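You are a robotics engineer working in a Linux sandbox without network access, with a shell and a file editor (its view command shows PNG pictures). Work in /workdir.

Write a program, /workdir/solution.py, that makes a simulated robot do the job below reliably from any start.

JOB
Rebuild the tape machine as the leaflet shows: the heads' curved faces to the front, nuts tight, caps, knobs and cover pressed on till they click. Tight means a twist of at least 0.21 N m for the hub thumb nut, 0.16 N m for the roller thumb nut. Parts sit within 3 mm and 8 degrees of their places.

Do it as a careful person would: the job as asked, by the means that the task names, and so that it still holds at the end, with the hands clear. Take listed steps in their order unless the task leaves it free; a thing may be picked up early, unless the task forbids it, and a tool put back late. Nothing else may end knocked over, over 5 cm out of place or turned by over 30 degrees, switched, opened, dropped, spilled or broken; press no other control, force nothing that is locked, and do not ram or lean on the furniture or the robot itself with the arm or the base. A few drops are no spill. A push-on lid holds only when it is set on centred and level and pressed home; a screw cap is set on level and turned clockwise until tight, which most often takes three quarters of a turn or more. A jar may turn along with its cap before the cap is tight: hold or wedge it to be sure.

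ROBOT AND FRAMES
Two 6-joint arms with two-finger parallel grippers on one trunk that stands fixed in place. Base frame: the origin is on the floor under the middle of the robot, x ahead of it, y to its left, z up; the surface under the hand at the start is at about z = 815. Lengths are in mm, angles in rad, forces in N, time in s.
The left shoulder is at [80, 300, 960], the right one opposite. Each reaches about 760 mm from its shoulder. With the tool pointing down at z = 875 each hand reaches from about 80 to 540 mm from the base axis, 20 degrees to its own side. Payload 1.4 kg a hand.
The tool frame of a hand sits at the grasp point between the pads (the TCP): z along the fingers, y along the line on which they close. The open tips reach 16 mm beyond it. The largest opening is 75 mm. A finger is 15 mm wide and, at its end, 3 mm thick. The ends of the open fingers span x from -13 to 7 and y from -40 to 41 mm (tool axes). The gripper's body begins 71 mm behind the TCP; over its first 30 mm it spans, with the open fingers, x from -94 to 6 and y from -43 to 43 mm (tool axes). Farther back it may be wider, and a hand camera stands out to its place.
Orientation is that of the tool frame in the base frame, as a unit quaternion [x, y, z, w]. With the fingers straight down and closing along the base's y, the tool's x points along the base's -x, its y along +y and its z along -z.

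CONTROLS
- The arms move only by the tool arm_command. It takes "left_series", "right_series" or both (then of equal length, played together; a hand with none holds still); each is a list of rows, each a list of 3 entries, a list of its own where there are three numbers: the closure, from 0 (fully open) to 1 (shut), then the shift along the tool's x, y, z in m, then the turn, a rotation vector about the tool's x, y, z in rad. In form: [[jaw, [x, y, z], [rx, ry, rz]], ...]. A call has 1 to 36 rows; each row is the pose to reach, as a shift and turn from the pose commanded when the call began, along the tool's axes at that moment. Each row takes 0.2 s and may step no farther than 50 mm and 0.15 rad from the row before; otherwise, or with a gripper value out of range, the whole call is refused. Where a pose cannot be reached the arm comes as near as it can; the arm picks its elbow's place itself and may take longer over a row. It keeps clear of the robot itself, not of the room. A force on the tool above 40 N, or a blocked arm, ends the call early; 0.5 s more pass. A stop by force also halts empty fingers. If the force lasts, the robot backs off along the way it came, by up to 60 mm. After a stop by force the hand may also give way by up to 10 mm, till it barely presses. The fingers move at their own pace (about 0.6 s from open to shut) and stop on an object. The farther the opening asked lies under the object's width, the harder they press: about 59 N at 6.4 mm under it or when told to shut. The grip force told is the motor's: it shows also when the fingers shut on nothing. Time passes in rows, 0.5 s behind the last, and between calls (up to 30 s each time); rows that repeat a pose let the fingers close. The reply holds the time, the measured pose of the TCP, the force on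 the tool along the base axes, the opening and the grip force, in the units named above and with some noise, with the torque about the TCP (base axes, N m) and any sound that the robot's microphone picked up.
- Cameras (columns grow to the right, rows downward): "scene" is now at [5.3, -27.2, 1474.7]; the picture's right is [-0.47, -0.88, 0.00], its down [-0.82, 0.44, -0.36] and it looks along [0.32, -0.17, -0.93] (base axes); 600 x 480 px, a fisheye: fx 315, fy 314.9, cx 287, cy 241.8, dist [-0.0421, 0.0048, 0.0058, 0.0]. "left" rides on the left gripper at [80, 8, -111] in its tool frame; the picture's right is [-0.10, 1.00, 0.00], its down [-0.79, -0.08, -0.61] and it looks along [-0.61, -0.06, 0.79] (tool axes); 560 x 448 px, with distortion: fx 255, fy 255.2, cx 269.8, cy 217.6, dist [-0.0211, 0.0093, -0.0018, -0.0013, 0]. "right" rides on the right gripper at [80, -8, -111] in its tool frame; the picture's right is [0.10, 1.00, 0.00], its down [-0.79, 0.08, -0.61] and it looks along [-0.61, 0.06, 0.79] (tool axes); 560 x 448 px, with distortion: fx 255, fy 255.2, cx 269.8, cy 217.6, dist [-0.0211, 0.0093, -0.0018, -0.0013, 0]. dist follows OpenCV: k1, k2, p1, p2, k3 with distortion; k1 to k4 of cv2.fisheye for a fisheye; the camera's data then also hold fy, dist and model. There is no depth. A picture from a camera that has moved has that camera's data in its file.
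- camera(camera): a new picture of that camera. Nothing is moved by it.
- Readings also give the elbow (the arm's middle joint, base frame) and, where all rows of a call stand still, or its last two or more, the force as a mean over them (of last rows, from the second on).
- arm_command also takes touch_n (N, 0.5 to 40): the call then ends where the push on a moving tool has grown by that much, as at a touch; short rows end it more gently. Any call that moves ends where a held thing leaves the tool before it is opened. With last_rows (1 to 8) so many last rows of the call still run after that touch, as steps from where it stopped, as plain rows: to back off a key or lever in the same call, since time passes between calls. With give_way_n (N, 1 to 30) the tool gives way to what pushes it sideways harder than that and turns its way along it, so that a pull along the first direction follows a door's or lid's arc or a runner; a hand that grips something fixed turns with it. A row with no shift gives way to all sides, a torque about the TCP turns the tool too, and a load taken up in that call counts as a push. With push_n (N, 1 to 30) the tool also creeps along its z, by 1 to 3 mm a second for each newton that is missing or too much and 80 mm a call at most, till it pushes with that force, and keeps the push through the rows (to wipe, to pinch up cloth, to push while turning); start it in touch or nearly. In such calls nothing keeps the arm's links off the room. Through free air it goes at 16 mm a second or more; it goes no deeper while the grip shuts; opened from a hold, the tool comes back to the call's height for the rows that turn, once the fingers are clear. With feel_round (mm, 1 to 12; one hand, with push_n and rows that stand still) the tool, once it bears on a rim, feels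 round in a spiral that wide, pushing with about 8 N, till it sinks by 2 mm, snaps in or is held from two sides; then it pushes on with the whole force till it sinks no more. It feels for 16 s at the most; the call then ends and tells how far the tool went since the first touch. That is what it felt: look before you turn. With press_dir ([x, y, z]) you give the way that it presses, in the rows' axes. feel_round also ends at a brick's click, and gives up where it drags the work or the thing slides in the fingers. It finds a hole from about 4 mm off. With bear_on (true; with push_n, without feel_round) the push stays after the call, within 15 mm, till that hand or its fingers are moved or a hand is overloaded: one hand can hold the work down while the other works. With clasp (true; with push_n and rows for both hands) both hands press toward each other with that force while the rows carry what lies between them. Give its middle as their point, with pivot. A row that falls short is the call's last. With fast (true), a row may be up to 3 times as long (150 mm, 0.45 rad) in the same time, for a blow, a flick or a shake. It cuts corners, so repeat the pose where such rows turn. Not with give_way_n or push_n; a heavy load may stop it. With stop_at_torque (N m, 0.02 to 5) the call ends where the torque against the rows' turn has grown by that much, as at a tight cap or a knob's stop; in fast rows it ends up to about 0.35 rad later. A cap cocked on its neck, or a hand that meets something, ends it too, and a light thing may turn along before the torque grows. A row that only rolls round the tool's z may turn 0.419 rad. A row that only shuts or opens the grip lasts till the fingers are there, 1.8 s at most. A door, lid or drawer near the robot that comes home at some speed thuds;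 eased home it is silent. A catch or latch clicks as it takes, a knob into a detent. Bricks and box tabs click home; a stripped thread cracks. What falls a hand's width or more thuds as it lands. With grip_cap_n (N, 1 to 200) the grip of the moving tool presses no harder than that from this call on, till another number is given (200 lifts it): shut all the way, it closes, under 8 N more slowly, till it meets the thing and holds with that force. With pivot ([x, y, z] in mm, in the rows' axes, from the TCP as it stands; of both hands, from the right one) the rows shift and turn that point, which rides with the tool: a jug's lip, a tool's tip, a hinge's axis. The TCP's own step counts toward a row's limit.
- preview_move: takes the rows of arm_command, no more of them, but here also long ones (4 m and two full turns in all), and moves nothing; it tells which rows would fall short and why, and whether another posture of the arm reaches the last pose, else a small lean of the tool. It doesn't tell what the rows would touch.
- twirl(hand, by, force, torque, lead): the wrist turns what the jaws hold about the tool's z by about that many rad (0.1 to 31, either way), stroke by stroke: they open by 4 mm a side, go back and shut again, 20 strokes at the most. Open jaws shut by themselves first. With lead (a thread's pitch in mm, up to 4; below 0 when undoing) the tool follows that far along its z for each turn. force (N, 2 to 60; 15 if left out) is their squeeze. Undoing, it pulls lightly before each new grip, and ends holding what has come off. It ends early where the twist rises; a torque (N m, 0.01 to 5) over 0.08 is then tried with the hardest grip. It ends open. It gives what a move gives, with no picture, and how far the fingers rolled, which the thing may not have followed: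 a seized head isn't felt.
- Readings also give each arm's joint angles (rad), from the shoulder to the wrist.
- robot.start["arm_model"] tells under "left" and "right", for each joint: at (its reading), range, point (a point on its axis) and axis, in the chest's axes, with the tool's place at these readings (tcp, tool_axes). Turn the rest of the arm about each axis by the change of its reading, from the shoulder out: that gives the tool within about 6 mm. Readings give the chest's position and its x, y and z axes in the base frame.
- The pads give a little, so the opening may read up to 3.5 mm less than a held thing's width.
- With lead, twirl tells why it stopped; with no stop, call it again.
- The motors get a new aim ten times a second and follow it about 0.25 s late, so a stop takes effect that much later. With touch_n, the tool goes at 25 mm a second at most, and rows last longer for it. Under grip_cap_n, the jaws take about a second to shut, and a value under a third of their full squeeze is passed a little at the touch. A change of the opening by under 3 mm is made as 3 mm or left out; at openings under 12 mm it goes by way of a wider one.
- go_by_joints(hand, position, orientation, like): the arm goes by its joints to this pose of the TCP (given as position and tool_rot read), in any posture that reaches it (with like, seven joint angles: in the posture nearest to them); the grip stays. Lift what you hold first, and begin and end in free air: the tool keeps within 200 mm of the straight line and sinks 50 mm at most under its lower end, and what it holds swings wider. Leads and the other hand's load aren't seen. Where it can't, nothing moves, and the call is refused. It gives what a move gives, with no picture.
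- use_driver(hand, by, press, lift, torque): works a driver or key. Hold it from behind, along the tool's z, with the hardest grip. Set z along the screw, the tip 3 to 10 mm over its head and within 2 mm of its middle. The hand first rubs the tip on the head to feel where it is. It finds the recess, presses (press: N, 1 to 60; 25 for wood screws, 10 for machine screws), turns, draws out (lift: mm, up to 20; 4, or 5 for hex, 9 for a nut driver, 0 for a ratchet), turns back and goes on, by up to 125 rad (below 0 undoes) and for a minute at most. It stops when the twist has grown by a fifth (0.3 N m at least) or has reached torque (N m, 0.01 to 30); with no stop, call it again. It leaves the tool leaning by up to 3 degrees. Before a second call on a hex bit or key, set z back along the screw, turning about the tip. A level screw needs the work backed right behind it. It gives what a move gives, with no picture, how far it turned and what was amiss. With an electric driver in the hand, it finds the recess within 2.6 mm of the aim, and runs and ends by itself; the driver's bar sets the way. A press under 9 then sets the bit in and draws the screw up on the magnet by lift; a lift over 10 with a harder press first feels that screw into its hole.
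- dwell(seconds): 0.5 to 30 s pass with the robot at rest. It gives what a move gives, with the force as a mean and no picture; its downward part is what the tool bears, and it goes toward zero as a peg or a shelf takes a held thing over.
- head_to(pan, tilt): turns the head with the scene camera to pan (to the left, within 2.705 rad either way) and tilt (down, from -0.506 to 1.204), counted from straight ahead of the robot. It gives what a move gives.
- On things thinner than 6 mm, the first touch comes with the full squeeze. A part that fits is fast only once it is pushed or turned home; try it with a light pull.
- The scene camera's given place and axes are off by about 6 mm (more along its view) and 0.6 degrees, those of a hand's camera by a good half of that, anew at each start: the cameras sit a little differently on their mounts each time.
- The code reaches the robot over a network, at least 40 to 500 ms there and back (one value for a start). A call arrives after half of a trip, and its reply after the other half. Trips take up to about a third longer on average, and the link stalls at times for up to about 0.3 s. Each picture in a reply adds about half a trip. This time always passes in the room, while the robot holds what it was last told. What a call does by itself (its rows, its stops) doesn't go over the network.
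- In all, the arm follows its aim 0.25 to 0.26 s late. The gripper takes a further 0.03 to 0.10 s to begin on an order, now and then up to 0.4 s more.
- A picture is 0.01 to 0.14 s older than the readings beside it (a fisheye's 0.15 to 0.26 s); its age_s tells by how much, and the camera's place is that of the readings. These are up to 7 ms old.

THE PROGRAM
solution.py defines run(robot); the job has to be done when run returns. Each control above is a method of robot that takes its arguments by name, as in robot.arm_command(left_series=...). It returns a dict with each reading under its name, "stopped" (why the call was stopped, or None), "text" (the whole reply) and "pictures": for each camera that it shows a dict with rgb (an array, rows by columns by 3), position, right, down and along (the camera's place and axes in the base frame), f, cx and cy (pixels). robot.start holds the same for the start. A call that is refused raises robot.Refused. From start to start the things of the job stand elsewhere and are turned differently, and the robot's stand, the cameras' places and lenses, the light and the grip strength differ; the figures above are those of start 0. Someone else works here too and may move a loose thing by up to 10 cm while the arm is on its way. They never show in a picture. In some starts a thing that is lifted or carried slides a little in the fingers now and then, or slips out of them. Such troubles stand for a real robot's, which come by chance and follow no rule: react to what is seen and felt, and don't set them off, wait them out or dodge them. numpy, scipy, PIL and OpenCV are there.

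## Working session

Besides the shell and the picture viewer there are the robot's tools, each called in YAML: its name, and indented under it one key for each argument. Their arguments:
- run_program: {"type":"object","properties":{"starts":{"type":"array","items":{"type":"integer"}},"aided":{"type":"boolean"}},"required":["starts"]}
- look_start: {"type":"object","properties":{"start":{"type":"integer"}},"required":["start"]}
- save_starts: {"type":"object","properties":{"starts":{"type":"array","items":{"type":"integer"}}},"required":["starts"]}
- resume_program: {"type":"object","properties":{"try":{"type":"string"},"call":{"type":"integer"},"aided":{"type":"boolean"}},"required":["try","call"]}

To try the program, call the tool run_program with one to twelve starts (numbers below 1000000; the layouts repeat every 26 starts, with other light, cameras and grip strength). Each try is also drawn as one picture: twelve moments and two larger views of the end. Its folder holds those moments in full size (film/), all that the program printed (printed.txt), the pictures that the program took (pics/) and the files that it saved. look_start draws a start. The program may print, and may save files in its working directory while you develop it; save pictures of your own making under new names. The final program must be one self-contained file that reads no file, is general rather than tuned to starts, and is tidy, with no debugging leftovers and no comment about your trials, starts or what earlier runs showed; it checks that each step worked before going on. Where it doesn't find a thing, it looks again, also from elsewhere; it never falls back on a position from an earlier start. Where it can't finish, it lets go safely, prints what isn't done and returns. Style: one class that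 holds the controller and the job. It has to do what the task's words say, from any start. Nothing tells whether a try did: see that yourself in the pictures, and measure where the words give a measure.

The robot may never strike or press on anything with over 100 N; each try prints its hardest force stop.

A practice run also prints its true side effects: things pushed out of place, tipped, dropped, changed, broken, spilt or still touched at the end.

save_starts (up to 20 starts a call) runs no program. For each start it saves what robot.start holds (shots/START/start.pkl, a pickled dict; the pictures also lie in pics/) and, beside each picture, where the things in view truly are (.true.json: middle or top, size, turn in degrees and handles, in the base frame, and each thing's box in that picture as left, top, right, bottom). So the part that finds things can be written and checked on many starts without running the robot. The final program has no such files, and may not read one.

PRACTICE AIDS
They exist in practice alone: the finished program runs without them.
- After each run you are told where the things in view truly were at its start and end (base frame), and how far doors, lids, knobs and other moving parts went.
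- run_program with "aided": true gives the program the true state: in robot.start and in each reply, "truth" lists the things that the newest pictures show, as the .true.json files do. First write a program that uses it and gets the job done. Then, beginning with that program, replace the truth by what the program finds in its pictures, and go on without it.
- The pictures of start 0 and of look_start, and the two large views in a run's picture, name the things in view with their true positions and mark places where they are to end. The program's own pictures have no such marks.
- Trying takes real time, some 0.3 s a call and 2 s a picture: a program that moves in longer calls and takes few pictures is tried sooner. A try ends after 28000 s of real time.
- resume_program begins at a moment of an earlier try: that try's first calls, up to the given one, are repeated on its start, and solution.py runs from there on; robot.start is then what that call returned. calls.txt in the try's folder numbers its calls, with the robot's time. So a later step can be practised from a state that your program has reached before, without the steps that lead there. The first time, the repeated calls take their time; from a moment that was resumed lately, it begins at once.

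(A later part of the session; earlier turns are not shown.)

run_program:
  starts: [12,13,14,15,16,17,18,19,20,21,22,23]
  aided: true

```text
start 12: the program ran to its end; ended at 88 s after 52 calls; force stops 0; side effects: none; picture: runs/010_start12/film.png
truly, at the start (base frame, mm): reel table middle [493.0, 375.0, 747.0], turned 57.0 degrees; hub adaptor middle [649.0, 175.0, 753.0], turned -111.0 degrees; guide roller middle [629.0, -32.0, 750.0], turned -158.0 degrees; reel table middle [621.0, -342.0, 747.0], turned 124.0 degrees; hub adaptor middle [280.0, -529.0, 753.0], turned -133.0 degrees; guide roller middle [638.0, -131.0, 750.0], turned 64.0 degrees; erase head middle [355.0, 247.0, 751.0], turned -8.0 degrees; record head middle [294.0, 196.0, 751.0], turned -146.0 degrees; playback head middle [391.0, 181.0, 751.0], turned -129.0 degrees; capstan sleeve middle [497.0, 175.0, 752.0], turned -121.0 degrees; pinch roller middle [263.0, -261.0, 750.0], turned 117.0 degrees; hub thumb nut middle [566.0, 143.0, 748.0], turned -102.0 degrees; roller cap middle [355.0, 334.0, 747.0], turned -33.0 degrees; level knob middle [488.0, 256.0, 750.0], turned -88.0 degrees; hub thumb nut middle [529.0, -336.0, 748.0], turned -5.0 degrees; roller cap middle [385.0, -479.0, 747.0], turned -136.0 degrees
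truly, at the end (base frame, mm): guide roller middle [629.0, -32.0, 750.0], turned -158.0 degrees; reel table middle [621.0, -342.0, 747.0], turned 124.0 degrees; hub adaptor middle [280.0, -529.0, 753.0], turned -133.0 degrees; guide roller middle [638.0, -131.0, 750.0], turned 64.0 degrees; pinch roller middle [263.0, -261.0, 750.0], turned 117.0 degrees; hub thumb nut middle [529.0, -336.0, 748.0], turned -5.0 degrees; roller cap middle [385.0, -479.0, 747.0], turned -136.0 degrees; level knob middle [428.0, -360.0, 750.0], turned -75.0 degrees; head cover middle [290.0, -360.0, 757.0], turned -81.0 degrees; roller thumb nut middle [387.0, -425.0, 748.0], turned -81.0 degrees; tape machine deck record key middle [299.0, -219.0, 785.0], slid to -0.0 (shut 0.0, open 2.0)
truly, parts that move: tape machine deck record key slides from 0 (shut) to 2 (open) mm: -0 at the start, -0 to -0 on the way, -0 at the end; tape machine deck rewind key slides from 0 (shut) to 2 (open) mm: -0 at the start, -0 to -0 on the way, -0 at the end; tape machine deck stop key slides from 0 (shut) to 2 (open) mm: -0 at the start, -0 to -0 on the way, -0 at the end; tape machine deck play key slides from 0 (shut) to 2 (open) mm: -0 at the start, -0 to -0 on the way, -0 at the end

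start 13: the program ran to its end; ended at 68 s after 52 calls; force stops 0; side effects: none; picture: runs/010_start13/film.png
truly, at the start (base frame, mm): reel table middle [724.0, 388.0, 747.0], turned 163.0 degrees; hub adaptor middle [271.0, 533.0, 753.0], turned -53.0 degrees; guide roller middle [249.0, 211.0, 750.0], turned 110.0 degrees; reel table middle [628.0, -258.0, 747.0], turned -72.0 degrees; hub adaptor middle [495.0, -254.0, 753.0], turned 9.0 degrees; guide roller middle [574.0, -186.0, 750.0], turned 71.0 degrees; erase head middle [249.0, 331.0, 751.0], turned -104.0 degrees; record head middle [356.0, 445.0, 751.0], turned -127.0 degrees; playback head middle [326.0, 362.0, 751.0], turned -143.0 degrees; capstan sleeve middle [270.0, 422.0, 752.0], turned 77.0 degrees; pinch roller middle [282.0, 50.0, 750.0], turned -105.0 degrees; hub thumb nut middle [433.0, 404.0, 748.0], turned -109.0 degrees; roller cap middle [480.0, 531.0, 747.0], turned -82.0 degrees; level knob middle [429.0, 497.0, 750.0], turned -100.0 degrees; hub thumb nut middle [480.0, -181.0, 748.0], turned -77.0 degrees; roller cap middle [364.0, -220.0, 747.0], turned -31.0 degrees
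truly, at the end (base frame, mm): hub adaptor middle [271.0, 533.0, 753.0], turned -53.0 degrees; reel table middle [628.0, -258.0, 747.0], turned -72.0 degrees; hub adaptor middle [495.0, -254.0, 753.0], turned 9.0 degrees; guide roller middle [574.0, -186.0, 750.0], turned 71.0 degrees; record head middle [356.0, 445.0, 751.0], turned -127.0 degrees; capstan sleeve middle [270.0, 422.0, 752.0], turned 77.0 degrees; roller cap middle [480.0, 531.0, 747.0], turned -82.0 degrees; level knob middle [429.0, 497.0, 750.0], turned -100.0 degrees; hub thumb nut middle [480.0, -181.0, 748.0], turned -77.0 degrees; roller cap middle [364.0, -220.0, 747.0], turned -31.0 degrees; level knob middle [328.0, -268.0, 750.0], turned -78.0 degrees; head cover middle [301.0, -168.0, 757.0], turned -85.0 degrees; roller thumb nut middle [388.0, -158.0, 748.0], turned -123.0 degrees
truly, parts that move: tape machine deck rewind key slides from 0 (shut) to 2 (open) mm: -0 at the start, -0 to -0 on the way, -0 at the end; tape machine deck stop key slides from 0 (shut) to 2 (open) mm: -0 at the start, -0 to -0 on the way, -0 at the end; tape machine deck play key slides from 0 (shut) to 2 (open) mm: -0 at the start, -0 to -0 on the way, -0 at the end; tape machine deck record key slides from 0 (shut) to 2 (open) mm: -0 at the start, -0 to -0 on the way, -0 at the end

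start 14: the program ran to its end; ended at 76 s after 52 calls; force stops 0; side effects: none; picture: runs/010_start14/film.png
truly, at the start (base frame, mm): reel table middle [701.0, 257.0, 747.0], turned 85.0 degrees; hub adaptor middle [401.0, 534.0, 753.0], turned -30.0 degrees; guide roller middle [382.0, 372.0, 750.0], turned 127.0 degrees; reel table middle [650.0, -159.0, 747.0], turned -112.0 degrees; hub adaptor middle [476.0, -487.0, 753.0], turned 9.0 degrees; guide roller middle [598.0, -334.0, 750.0], turned -125.0 degrees; erase head middle [457.0, 385.0, 751.0], turned -72.0 degrees; record head middle [302.0, 265.0, 751.0], turned -78.0 degrees; playback head middle [435.0, 300.0, 751.0], turned -73.0 degrees; capstan sleeve middle [391.0, 300.0, 752.0], turned 21.0 degrees; pinch roller middle [313.0, -4.0, 750.0], turned -124.0 degrees; roller cap middle [610.0, 449.0, 747.0], turned -121.0 degrees; level knob middle [423.0, 463.0, 750.0], turned -55.0 degrees; hub thumb nut middle [538.0, -240.0, 748.0], turned -110.0 degrees; roller cap middle [465.0, -229.0, 747.0], turned -37.0 degrees; level knob middle [316.0, -317.0, 750.0], turned -12.0 degrees
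truly, at the end (base frame, mm): hub adaptor middle [401.0, 534.0, 753.0], turned -30.0 degrees; guide roller middle [382.0, 372.0, 750.0], turned 127.0 degrees; reel table middle [650.0, -159.0, 747.0], turned -112.0 degrees; hub adaptor middle [476.0, -487.0, 753.0], turned 9.0 degrees; guide roller middle [598.0, -334.0, 750.0], turned -125.0 degrees; erase head middle [457.0, 385.0, 751.0], turned -72.0 degrees; pinch roller middle [313.0, -4.0, 750.0], turned -124.0 degrees; level knob middle [423.0, 463.0, 750.0], turned -55.0 degrees; hub thumb nut middle [538.0, -240.0, 748.0], turned -110.0 degrees; roller cap middle [465.0, -229.0, 747.0], turned -37.0 degrees; level knob middle [316.0, -317.0, 750.0], turned -12.0 degrees; head cover middle [393.0, -281.0, 757.0], turned -101.0 degrees; roller thumb nut middle [408.0, -195.0, 748.0], turned -94.0 degrees
truly, parts that move: tape machine deck rewind key slides from 0 (shut) to 2 (open) mm: -0 at the start, -0 to -0 on the way, -0 at the end; tape machine deck stop key slides from 0 (shut) to 2 (open) mm: -0 at the start, -0 to -0 on the way, -0 at the end; tape machine deck play key slides from 0 (shut) to 2 (open) mm: -0 at the start, -0 to -0 on the way, -0 at the end; tape machine deck record key slides from 0 (shut) to 2 (open) mm: -0 at the start, -0 to -0 on the way, -0 at the end

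start 15: the program ran to its end; ended at 80 s after 52 calls; force stops 0; side effects: none; picture: runs/010_start15/film.png
truly, at the start (base frame, mm): reel table middle [597.0, 113.0, 747.0], turned -162.0 degrees; hub adaptor middle [362.0, 515.0, 753.0], turned -156.0 degrees; guide roller middle [297.0, 415.0, 750.0], turned -66.0 degrees; reel table middle [614.0, -218.0, 747.0], turned 154.0 degrees; hub adaptor middle [473.0, -475.0, 753.0], turned -14.0 degrees; guide roller middle [516.0, -273.0, 750.0], turned 100.0 degrees; erase head middle [359.0, 345.0, 751.0], turned 26.0 degrees; record head middle [294.0, 296.0, 751.0], turned -57.0 degrees; playback head middle [261.0, 152.0, 751.0], turned -169.0 degrees; pinch roller middle [280.0, -68.0, 750.0], turned -24.0 degrees; hub thumb nut middle [524.0, 299.0, 748.0], turned -116.0 degrees; roller cap middle [505.0, 364.0, 747.0], turned -62.0 degrees; level knob middle [470.0, 284.0, 750.0], turned 88.0 degrees; hub thumb nut middle [418.0, -222.0, 748.0], turned -124.0 degrees; roller cap middle [349.0, -419.0, 747.0], turned -61.0 degrees; level knob middle [260.0, -362.0, 750.0], turned -64.0 degrees
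truly, at the end (base frame, mm): reel table middle [597.0, 113.0, 747.0], turned -162.0 degrees; hub adaptor middle [362.0, 515.0, 753.0], turned -156.0 degrees; guide roller middle [297.0, 415.0, 750.0], turned -66.0 degrees; reel table middle [614.0, -218.0, 747.0], turned 154.0 degrees; hub adaptor middle [473.0, -475.0, 753.0], turned -14.0 degrees; guide roller middle [516.0, -273.0, 750.0], turned 100.0 degrees; erase head middle [359.0, 345.0, 751.0], turned 26.0 degrees; pinch roller middle [280.0, -68.0, 750.0], turned -24.0 degrees; hub thumb nut middle [418.0, -222.0, 748.0], turned -124.0 degrees; roller cap middle [349.0, -419.0, 747.0], turned -61.0 degrees; level knob middle [260.0, -362.0, 750.0], turned -64.0 degrees; head cover middle [333.0, -252.0, 757.0], turned -121.0 degrees; roller thumb nut middle [425.0, -348.0, 748.0], turned 108.0 degrees
truly, parts that move: tape machine deck rewind key slides from 0 (shut) to 2 (open) mm: -0 at the start, -0 to -0 on the way, -0 at the end; tape machine deck record key slides from 0 (shut) to 2 (open) mm: -0 at the start, -0 to -0 on the way, -0 at the end; tape machine deck stop key slides from 0 (shut) to 2 (open) mm: -0 at the start, -0 to -0 on the way, -0 at the end; tape machine deck play key slides from 0 (shut) to 2 (open) mm: -0 at the start, -0 to -0 on the way, -0 at the end

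start 16: the program ran to its end; ended at 68 s after 52 calls; force stops 0; side effects: none; picture: runs/010_start16/film.png
truly, at the start (base frame, mm): reel table middle [727.0, 194.0, 747.0], turned 107.0 degrees; hub adaptor middle [644.0, 387.0, 753.0], turned -50.0 degrees; guide roller middle [544.0, 228.0, 750.0], turned 36.0 degrees; reel table middle [665.0, -542.0, 747.0], turned 11.0 degrees; hub adaptor middle [381.0, -253.0, 753.0], turned -173.0 degrees; guide roller middle [345.0, -406.0, 750.0], turned -53.0 degrees; erase head middle [407.0, 195.0, 751.0], turned -59.0 degrees; record head middle [377.0, 120.0, 751.0], turned -61.0 degrees; playback head middle [464.0, 125.0, 751.0], turned -48.0 degrees; capstan sleeve middle [489.0, 356.0, 752.0], turned -12.0 degrees; pinch roller middle [389.0, -547.0, 750.0], turned 160.0 degrees; hub thumb nut middle [584.0, 164.0, 748.0], turned -91.0 degrees; roller cap middle [430.0, 289.0, 747.0], turned -66.0 degrees; level knob middle [410.0, 243.0, 750.0], turned 4.0 degrees; roller cap middle [570.0, -455.0, 747.0], turned -81.0 degrees; level knob middle [462.0, -563.0, 750.0], turned -69.0 degrees
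truly, at the end (base frame, mm): reel table middle [665.0, -542.0, 747.0], turned 11.0 degrees; hub adaptor middle [381.0, -253.0, 753.0], turned -173.0 degrees; guide roller middle [345.0, -406.0, 750.0], turned -53.0 degrees; pinch roller middle [389.0, -547.0, 750.0], turned 160.0 degrees; hub thumb nut middle [621.0, -373.0, 748.0], turned -88.0 degrees; roller cap middle [570.0, -455.0, 747.0], turned -81.0 degrees; level knob middle [462.0, -563.0, 750.0], turned -69.0 degrees; head cover middle [416.0, -391.0, 757.0], turned -108.0 degrees; roller thumb nut middle [489.0, -385.0, 748.0], turned -50.0 degrees
truly, parts that move: tape machine deck record key slides from 0 (shut) to 2 (open) mm: -0 at the start, -0 to -0 on the way, -0 at the end; tape machine deck play key slides from 0 (shut) to 2 (open) mm: -0 at the start, -0 to -0 on the way, -0 at the end; tape machine deck stop key slides from 0 (shut) to 2 (open) mm: -0 at the start, -0 to -0 on the way, -0 at the end; tape machine deck rewind key slides from 0 (shut) to 2 (open) mm: -0 at the start, -0 to -0 on the way, -0 at the end

start 17: the program ran to its end; ended at 91 s after 52 calls; force stops 0; side effects: none; picture: runs/010_start17/film.png
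truly, at the start (base frame, mm): reel table middle [656.0, 255.0, 747.0], turned -16.0 degrees; hub adaptor middle [343.0, 573.0, 753.0], turned 75.0 degrees; guide roller middle [469.0, 640.0, 750.0], turned -107.0 degrees; reel table middle [615.0, -159.0, 747.0], turned 132.0 degrees; hub adaptor middle [347.0, -389.0, 753.0], turned 112.0 degrees; guide roller middle [656.0, -279.0, 750.0], turned 16.0 degrees; erase head middle [352.0, 446.0, 751.0], turned 14.0 degrees; record head middle [428.0, 465.0, 751.0], turned -109.0 degrees; playback head middle [400.0, 396.0, 751.0], turned -110.0 degrees; capstan sleeve middle [311.0, 325.0, 752.0], turned 117.0 degrees; pinch roller middle [591.0, -332.0, 750.0], turned -114.0 degrees; hub thumb nut middle [508.0, 406.0, 748.0], turned -72.0 degrees; roller cap middle [404.0, 522.0, 747.0], turned -79.0 degrees; level knob middle [307.0, 496.0, 750.0], turned -118.0 degrees; hub thumb nut middle [419.0, -158.0, 748.0], turned -90.0 degrees; roller cap middle [437.0, -268.0, 747.0], turned -107.0 degrees
truly, at the end (base frame, mm): hub adaptor middle [343.0, 573.0, 753.0], turned 75.0 degrees; guide roller middle [469.0, 640.0, 750.0], turned -107.0 degrees; reel table middle [615.0, -159.0, 747.0], turned 132.0 degrees; hub adaptor middle [347.0, -389.0, 753.0], turned 112.0 degrees; guide roller middle [656.0, -279.0, 750.0], turned 16.0 degrees; erase head middle [352.0, 446.0, 751.0], turned 14.0 degrees; record head middle [428.0, 465.0, 751.0], turned -109.0 degrees; playback head middle [400.0, 396.0, 751.0], turned -110.0 degrees; pinch roller middle [591.0, -332.0, 750.0], turned -114.0 degrees; roller cap middle [404.0, 522.0, 747.0], turned -79.0 degrees; level knob middle [307.0, 496.0, 750.0], turned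 -118.0 degrees; hub thumb nut middle [419.0, -158.0, 748.0], turned -90.0 degrees; roller cap middle [437.0, -268.0, 747.0], turned -107.0 degrees; level knob middle [314.0, -288.0, 750.0], turned -86.0 degrees; head cover middle [328.0, -141.0, 757.0], turned -94.0 degrees; roller thumb nut middle [416.0, -218.0, 748.0], turned -80.0 degrees
truly, parts that move: tape machine deck play key slides from 0 (shut) to 2 (open) mm: -0 at the start, -0 to -0 on the way, -0 at the end; tape machine deck record key slides from 0 (shut) to 2 (open) mm: -0 at the start, -0 to -0 on the way, -0 at the end; tape machine deck rewind key slides from 0 (shut) to 2 (open) mm: -0 at the start, -0 to -0 on the way, -0 at the end; tape machine deck stop key slides from 0 (shut) to 2 (open) mm: -0 at the start, -0 to -0 on the way, -0 at the end

start 18: the program ran to its end; ended at 85 s after 52 calls; force stops 0; side effects: none; picture: runs/010_start18/film.png
truly, at the start (base frame, mm): reel table middle [628.0, 219.0, 747.0], turned 68.0 degrees; hub adaptor middle [655.0, 367.0, 753.0], turned 44.0 degrees; guide roller middle [590.0, 291.0, 750.0], turned -153.0 degrees; reel table middle [636.0, 74.0, 747.0], turned 148.0 degrees; hub adaptor middle [625.0, -377.0, 753.0], turned -13.0 degrees; guide roller middle [482.0, -321.0, 750.0], turned -170.0 degrees; erase head middle [283.0, 388.0, 751.0], turned 166.0 degrees; record head middle [259.0, 261.0, 751.0], turned 101.0 degrees; playback head middle [388.0, 305.0, 751.0], turned -98.0 degrees; capstan sleeve middle [548.0, 549.0, 752.0], turned 8.0 degrees; pinch roller middle [396.0, -397.0, 750.0], turned 32.0 degrees; hub thumb nut middle [496.0, 367.0, 748.0], turned -11.0 degrees; roller cap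 middle [443.0, 432.0, 747.0], turned -118.0 degrees; level knob middle [340.0, 375.0, 750.0], turned 17.0 degrees; hub thumb nut middle [504.0, -179.0, 748.0], turned -53.0 degrees; roller cap middle [540.0, -316.0, 747.0], turned 116.0 degrees
truly, at the end (base frame, mm): reel table middle [636.0, 74.0, 747.0], turned 148.0 degrees; hub adaptor middle [625.0, -377.0, 753.0], turned -13.0 degrees; guide roller middle [482.0, -321.0, 750.0], turned -170.0 degrees; erase head middle [283.0, 388.0, 751.0], turned 166.0 degrees; capstan sleeve middle [548.0, 549.0, 752.0], turned 8.0 degrees; pinch roller middle [396.0, -397.0, 750.0], turned 32.0 degrees; roller cap middle [443.0, 432.0, 747.0], turned -118.0 degrees; level knob middle [340.0, 375.0, 750.0], turned 17.0 degrees; hub thumb nut middle [504.0, -179.0, 748.0], turned -53.0 degrees; roller cap middle [540.0, -316.0, 747.0], turned 116.0 degrees; level knob middle [370.0, -256.0, 750.0], turned -83.0 degrees; head cover middle [281.0, -218.0, 757.0], turned -73.0 degrees; roller thumb nut middle [359.0, -165.0, 748.0], turned -80.0 degrees
truly, parts that move: tape machine deck rewind key slides from 0 (shut) to 2 (open) mm: -0 at the start, -0 to -0 on the way, -0 at the end; tape machine deck record key slides from 0 (shut) to 2 (open) mm: -0 at the start, -0 to -0 on the way, -0 at the end; tape machine deck play key slides from 0 (shut) to 2 (open) mm: -0 at the start, -0 to -0 on the way, -0 at the end; tape machine deck stop key slides from 0 (shut) to 2 (open) mm: -0 at the start, -0 to -0 on the way, -0 at the end

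start 19: the program ran to its end; ended at 75 s after 52 calls; force stops 0; side effects: none; picture: runs/010_start19/film.png
truly, at the start (base frame, mm): hub adaptor middle [492.0, 577.0, 753.0], turned 0.0 degrees; guide roller middle [417.0, 688.0, 750.0], turned 16.0 degrees; reel table middle [655.0, 70.0, 747.0], turned 64.0 degrees; hub adaptor middle [315.0, 98.0, 753.0], turned -153.0 degrees; guide roller middle [334.0, -174.0, 750.0], turned 141.0 degrees; erase head middle [422.0, 534.0, 751.0], turned -116.0 degrees; record head middle [319.0, 529.0, 751.0], turned -75.0 degrees; playback head middle [348.0, 461.0, 751.0], turned 159.0 degrees; capstan sleeve middle [304.0, 617.0, 752.0], turned 147.0 degrees; hub thumb nut middle [570.0, 461.0, 748.0], turned -115.0 degrees; level knob middle [364.0, 581.0, 750.0], turned -71.0 degrees; hub thumb nut middle [584.0, -75.0, 748.0], turned -125.0 degrees; roller cap middle [570.0, -147.0, 747.0], turned -53.0 degrees; level knob middle [430.0, -175.0, 750.0], turned -92.0 degrees; head cover middle [367.0, -97.0, 757.0], turned -164.0 degrees; roller thumb nut middle [487.0, -112.0, 748.0], turned -96.0 degrees
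truly, at the end (base frame, mm): hub adaptor middle [492.0, 577.0, 753.0], turned 0.0 degrees; guide roller middle [417.0, 688.0, 750.0], turned 16.0 degrees; reel table middle [655.0, 70.0, 747.0], turned 64.0 degrees; guide roller middle [334.0, -174.0, 750.0], turned 141.0 degrees; erase head middle [422.0, 534.0, 751.0], turned -116.0 degrees; record head middle [319.0, 529.0, 751.0], turned -75.0 degrees; playback head middle [348.0, 461.0, 751.0], turned 159.0 degrees; capstan sleeve middle [304.0, 617.0, 752.0], turned 147.0 degrees; roller cap middle [583.0, 543.0, 747.0], turned -125.0 degrees; level knob middle [364.0, 581.0, 750.0], turned -71.0 degrees; hub thumb nut middle [584.0, -75.0, 748.0], turned -125.0 degrees; roller cap middle [570.0, -147.0, 747.0], turned -53.0 degrees; level knob middle [430.0, -175.0, 750.0], turned -92.0 degrees; head cover middle [367.0, -97.0, 757.0], turned -164.0 degrees; roller thumb nut middle [487.0, -112.0, 748.0], turned -96.0 degrees
truly, parts that move: tape machine deck rewind key slides from 0 (shut) to 2 (open) mm: -0 at the start, -0 to -0 on the way, -0 at the end; tape machine deck stop key slides from 0 (shut) to 2 (open) mm: -0 at the start, -0 to -0 on the way, -0 at the end; tape machine deck play key slides from 0 (shut) to 2 (open) mm: -0 at the start, -0 to -0 on the way, -0 at the end; tape machine deck record key slides from 0 (shut) to 2 (open) mm: -0 at the start, -0 to -0 on the way, -0 at the end

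start 20: the program ran to its end; ended at 84 s after 52 calls; force stops 0; side effects: none; picture: runs/010_start20/film.png
truly, at the start (base frame, mm): reel table middle [449.0, 352.0, 747.0], turned -121.0 degrees; hub adaptor middle [250.0, 394.0, 753.0], turned -87.0 degrees; reel table middle [572.0, -385.0, 747.0], turned 176.0 degrees; hub adaptor middle [219.0, -436.0, 753.0], turned 94.0 degrees; guide roller middle [557.0, -206.0, 750.0], turned -67.0 degrees; erase head middle [263.0, 292.0, 751.0], turned -111.0 degrees; record head middle [294.0, 188.0, 751.0], turned -116.0 degrees; playback head middle [232.0, 210.0, 751.0], turned -169.0 degrees; capstan sleeve middle [388.0, 457.0, 752.0], turned -116.0 degrees; pinch roller middle [396.0, -506.0, 750.0], turned 152.0 degrees; hub thumb nut middle [313.0, 273.0, 748.0], turned -102.0 degrees; roller cap middle [373.0, 390.0, 747.0], turned -84.0 degrees; level knob middle [410.0, 283.0, 750.0], turned 15.0 degrees; hub thumb nut middle [495.0, -275.0, 748.0], turned -128.0 degrees; roller cap middle [496.0, -437.0, 747.0], turned -88.0 degrees; level knob middle [403.0, -298.0, 750.0], turned -93.0 degrees
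truly, at the end (base frame, mm): hub adaptor middle [250.0, 394.0, 753.0], turned -87.0 degrees; reel table middle [572.0, -385.0, 747.0], turned 176.0 degrees; hub adaptor middle [219.0, -436.0, 753.0], turned 94.0 degrees; guide roller middle [557.0, -206.0, 750.0], turned -67.0 degrees; capstan sleeve middle [388.0, 457.0, 752.0], turned -116.0 degrees; pinch roller middle [396.0, -506.0, 750.0], turned 152.0 degrees; roller cap middle [373.0, 390.0, 747.0], turned -84.0 degrees; hub thumb nut middle [495.0, -275.0, 748.0], turned -128.0 degrees; roller cap middle [496.0, -437.0, 747.0], turned -88.0 degrees; level knob middle [403.0, -298.0, 750.0], turned -93.0 degrees; head cover middle [300.0, -331.0, 757.0], turned -89.0 degrees; roller thumb nut middle [218.0, -249.0, 748.0], turned -78.0 degrees
truly, parts that move: tape machine deck stop key slides from 0 (shut) to 2 (open) mm: -0 at the start, -0 to -0 on the way, -0 at the end; tape machine deck play key slides from 0 (shut) to 2 (open) mm: -0 at the start, -0 to -0 on the way, -0 at the end; tape machine deck record key slides from 0 (shut) to 2 (open) mm: -0 at the start, -0 to -0 on the way, -0 at the end; tape machine deck rewind key slides from 0 (shut) to 2 (open) mm: -0 at the start, -0 to -0 on the way, -0 at the end

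start 21: the program ran to its end; ended at 77 s after 52 calls; force stops 0; side effects: none; picture: runs/010_start21/film.png
truly, at the start (base frame, mm): reel table middle [504.0, 239.0, 747.0], turned 118.0 degrees; hub adaptor middle [287.0, 164.0, 753.0], turned 31.0 degrees; guide roller middle [480.0, 12.0, 750.0], turned -44.0 degrees; reel table middle [606.0, -545.0, 747.0], turned 113.0 degrees; guide roller middle [309.0, -602.0, 750.0], turned -58.0 degrees; erase head middle [306.0, 90.0, 751.0], turned 155.0 degrees; record head middle [422.0, 106.0, 751.0], turned -106.0 degrees; playback head middle [323.0, -5.0, 751.0], turned -88.0 degrees; capstan sleeve middle [294.0, -195.0, 752.0], turned 80.0 degrees; pinch roller middle [389.0, -479.0, 750.0], turned -113.0 degrees; hub thumb nut middle [600.0, -59.0, 748.0], turned 82.0 degrees; roller cap middle [420.0, 235.0, 747.0], turned -72.0 degrees; level knob middle [389.0, 180.0, 750.0], turned -107.0 degrees; hub thumb nut middle [519.0, -477.0, 748.0], turned -109.0 degrees; roller cap middle [346.0, -689.0, 747.0], turned -118.0 degrees; level knob middle [277.0, -661.0, 750.0], turned 98.0 degrees
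truly, at the end (base frame, mm): guide roller middle [480.0, 12.0, 750.0], turned -44.0 degrees; reel table middle [606.0, -545.0, 747.0], turned 113.0 degrees; hub adaptor middle [584.0, -320.0, 753.0], turned -106.0 degrees; guide roller middle [309.0, -602.0, 750.0], turned -58.0 degrees; playback head middle [323.0, -5.0, 751.0], turned -88.0 degrees; capstan sleeve middle [294.0, -195.0, 752.0], turned 80.0 degrees; pinch roller middle [389.0, -479.0, 750.0], turned -113.0 degrees; hub thumb nut middle [600.0, -59.0, 748.0], turned 82.0 degrees; hub thumb nut middle [519.0, -477.0, 748.0], turned -109.0 degrees; roller cap middle [346.0, -689.0, 747.0], turned -118.0 degrees; level knob middle [277.0, -661.0, 750.0], turned 98.0 degrees; head cover middle [279.0, -496.0, 757.0], turned -109.0 degrees; roller thumb nut middle [454.0, -552.0, 748.0], turned -109.0 degrees; tape machine deck record key middle [299.0, -369.0, 785.0], slid to -0.0 (shut 0.0, open 2.0); tape machine deck play key middle [299.0, -337.0, 785.0], slid to -0.0 (shut 0.0, open 2.0); tape machine deck stop key middle [299.0, -305.0, 785.0], slid to -0.0 (shut 0.0, open 2.0)
truly, parts that move: tape machine deck record key slides from 0 (shut) to 2 (open) mm: -0 at the start, -0 to -0 on the way, -0 at the end; tape machine deck play key slides from 0 (shut) to 2 (open) mm: -0 at the start, -0 to -0 on the way, -0 at the end; tape machine deck stop key slides from 0 (shut) to 2 (open) mm: -0 at the start, -0 to -0 on the way, -0 at the end; tape machine deck rewind key slides from 0 (shut) to 2 (open) mm: -0 at the start, -0 to -0 on the way, -0 at the end

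start 22: the program ran to its end; ended at 68 s after 52 calls; force stops 0; side effects: none; picture: runs/010_start22/film.png
truly, at the start (base frame, mm): reel table middle [546.0, 498.0, 747.0], turned -174.0 degrees; hub adaptor middle [643.0, 337.0, 753.0], turned -148.0 degrees; guide roller middle [272.0, 483.0, 750.0], turned 43.0 degrees; reel table middle [646.0, -220.0, 747.0], turned -82.0 degrees; hub adaptor middle [509.0, -206.0, 753.0], turned -82.0 degrees; guide roller middle [376.0, -382.0, 750.0], turned -112.0 degrees; erase head middle [370.0, 384.0, 751.0], turned 72.0 degrees; record head middle [286.0, 310.0, 751.0], turned -67.0 degrees; playback head middle [337.0, 315.0, 751.0], turned -99.0 degrees; capstan sleeve middle [246.0, 244.0, 752.0], turned 95.0 degrees; pinch roller middle [608.0, -74.0, 750.0], turned 30.0 degrees; hub thumb nut middle [564.0, 303.0, 748.0], turned -99.0 degrees; roller cap middle [430.0, 504.0, 747.0], turned -125.0 degrees; level knob middle [336.0, 450.0, 750.0], turned -123.0 degrees; hub thumb nut middle [450.0, -183.0, 748.0], turned -89.0 degrees; roller cap middle [304.0, -248.0, 747.0], turned -119.0 degrees
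truly, at the end (base frame, mm): guide roller middle [272.0, 483.0, 750.0], turned 43.0 degrees; reel table middle [646.0, -220.0, 747.0], turned -82.0 degrees; hub adaptor middle [509.0, -206.0, 753.0], turned -82.0 degrees; guide roller middle [376.0, -382.0, 750.0], turned -112.0 degrees; pinch roller middle [608.0, -74.0, 750.0], turned 30.0 degrees; roller cap middle [430.0, 504.0, 747.0], turned -125.0 degrees; level knob middle [336.0, 450.0, 750.0], turned -123.0 degrees; hub thumb nut middle [450.0, -183.0, 748.0], turned -89.0 degrees; roller cap middle [304.0, -248.0, 747.0], turned -119.0 degrees; level knob middle [262.0, -340.0, 750.0], turned -60.0 degrees; head cover middle [252.0, -250.0, 757.0], turned -93.0 degrees; roller thumb nut middle [366.0, -239.0, 748.0], turned 162.0 degrees
truly, parts that move: tape machine deck rewind key slides from 0 (shut) to 2 (open) mm: -0 at the start, -0 to -0 on the way, -0 at the end; tape machine deck stop key slides from 0 (shut) to 2 (open) mm: -0 at the start, -0 to -0 on the way, -0 at the end; tape machine deck play key slides from 0 (shut) to 2 (open) mm: -0 at the start, -0 to -0 on the way, -0 at the end; tape machine deck record key slides from 0 (shut) to 2 (open) mm: -0 at the start, -0 to -0 on the way, -0 at the end

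start 23: the program ran to its end; ended at 70 s after 52 calls; force stops 0; side effects: none; picture: runs/010_start23/film.png
truly, at the start (base frame, mm): reel table middle [364.0, 139.0, 747.0], turned 111.0 degrees; hub adaptor middle [372.0, 255.0, 753.0], turned -168.0 degrees; guide roller middle [796.0, 403.0, 750.0], turned -179.0 degrees; reel table middle [711.0, 91.0, 747.0], turned 130.0 degrees; hub adaptor middle [385.0, -363.0, 753.0], turned -63.0 degrees; guide roller middle [549.0, -385.0, 750.0], turned -14.0 degrees; erase head middle [359.0, 395.0, 751.0], turned -86.0 degrees; record head middle [374.0, 346.0, 751.0], turned -106.0 degrees; playback head middle [466.0, 358.0, 751.0], turned -71.0 degrees; pinch roller middle [709.0, -417.0, 750.0], turned 149.0 degrees; hub thumb nut middle [545.0, 390.0, 748.0], turned -63.0 degrees; level knob middle [422.0, 469.0, 750.0], turned -15.0 degrees; hub thumb nut middle [634.0, -197.0, 748.0], turned -118.0 degrees; roller cap middle [510.0, -307.0, 747.0], turned 19.0 degrees; level knob middle [556.0, -242.0, 750.0], turned -84.0 degrees; head cover middle [399.0, -259.0, 757.0], turned -91.0 degrees
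truly, at the end (base frame, mm): reel table middle [711.0, 91.0, 747.0], turned 130.0 degrees; hub adaptor middle [385.0, -363.0, 753.0], turned -63.0 degrees; guide roller middle [549.0, -385.0, 750.0], turned -14.0 degrees; erase head middle [359.0, 395.0, 751.0], turned -86.0 degrees; pinch roller middle [709.0, -417.0, 750.0], turned 149.0 degrees; level knob middle [422.0, 469.0, 750.0], turned -15.0 degrees; hub thumb nut middle [634.0, -197.0, 748.0], turned -118.0 degrees; roller cap middle [510.0, -307.0, 747.0], turned 19.0 degrees; level knob middle [556.0, -242.0, 750.0], turned -84.0 degrees; head cover middle [399.0, -259.0, 757.0], turned -91.0 degrees; roller thumb nut middle [471.0, -258.0, 748.0], turned 18.0 degrees
truly, parts that move: tape machine deck rewind key slides from 0 (shut) to 2 (open) mm: -0 at the start, -0 to -0 on the way, -0 at the end; tape machine deck stop key slides from 0 (shut) to 2 (open) mm: -0 at the start, -0 to -0 on the way, -0 at the end; tape machine deck play key slides from 0 (shut) to 2 (open) mm: -0 at the start, -0 to -0 on the way, -0 at the end; tape machine deck record key slides from 0 (shut) to 2 (open) mm: -0 at the start, -0 to -0 on the way, -0 at the end
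```

```bash
cd /workdir; ls -la . dev dev/src; ls runs | tail -30; df -h /workdir | tail -1
```

```text
.:
total 64
drwxr-xr-x  7 agent agent  4096 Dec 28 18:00 .
drwxr-xr-x 22 root  root   4096 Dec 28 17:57 ..
drwxr-xr-x  3 agent agent  4096 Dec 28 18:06 dev
drwxr-xr-x  2 agent agent  4096 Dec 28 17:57 pics
drwxr-xr-x 33 agent agent  4096 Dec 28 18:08 runs
drwxr-xr-x 30 agent agent  4096 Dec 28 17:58 shots
-rw-r--r--  1 agent agent 30824 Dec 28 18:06 solution.py
drwxr-xr-x  3 agent agent  4096 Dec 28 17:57 start0

dev:
total 92
drwxr-xr-x 3 agent agent 4096 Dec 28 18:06 .
drwxr-xr-x 7 agent agent 4096 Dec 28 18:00 ..
-rw-r--r-- 1 agent agent  348 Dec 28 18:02 build.py
-rw-r--r-- 1 agent agent 1827 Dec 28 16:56 cam.py
-rw-r--r-- 1 agent agent 1556 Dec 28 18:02 e1.py
-rw-r--r-- 1 agent agent 1317 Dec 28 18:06 e2.py
-rw-r--r-- 1 agent agent 1044 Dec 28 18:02 harness.py
-rw-r--r-- 1 agent agent 1739 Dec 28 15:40 kin.py
-rw-r--r-- 1 agent agent 1513 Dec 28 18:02 lib.py
-rw-r--r-- 1 agent agent  662 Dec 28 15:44 mont.py
drwxr-xr-x 2 agent agent 4096 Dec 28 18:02 src
-rw-r--r-- 1 agent agent  513 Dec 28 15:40 t1.py
-rw-r--r-- 1 agent agent 1436 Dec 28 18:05 t10.py
-rw-r--r-- 1 agent agent  527 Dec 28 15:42 t2.py
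-rw-r--r-- 1 agent agent  677 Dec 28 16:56 t3.py
-rw-r--r-- 1 agent agent 1039 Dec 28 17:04 t4.py
-rw-r--r-- 1 agent agent 1624 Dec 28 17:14 t5.py
-rw-r--r-- 1 agent agent 2064 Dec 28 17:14 t6.py
-rw-r--r-- 1 agent agent 1857 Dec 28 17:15 t7.py
-rw-r--r-- 1 agent agent  515 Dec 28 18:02 t8.py
-rw-r--r-- 1 agent agent 1110 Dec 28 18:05 t9.py
-rw-r--r-- 1 agent agent 5134 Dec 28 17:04 track.py

dev/src:
total 48
drwxr-xr-x 2 agent agent  4096 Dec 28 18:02 .
drwxr-xr-x 3 agent agent  4096 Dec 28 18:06 ..
-rw-r--r-- 1 agent agent  1509 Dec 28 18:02 10_head.py
-rw-r--r-- 1 agent agent  5807 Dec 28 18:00 20_geom.py
-rw-r--r-- 1 agent agent  9650 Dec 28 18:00 30_cam.py
-rw-r--r-- 1 agent agent   432 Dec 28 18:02 40_models.py
-rw-r--r-- 1 agent agent 11065 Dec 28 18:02 50_class.py
004_start0
005_start0
006_start0
007_start0
007_start1
007_start10
007_start11
007_start2
007_start3
007_start4
007_start5
007_start6
007_start7
007_start8
007_start9
008_start2
008_start28
009_start2
010_start12
010_start13
010_start14
010_start15
010_start16
010_start17
010_start18
010_start19
010_start20
010_start21
010_start22
010_start23
/dev/vda        252G  1.7G   80G   3% /
```

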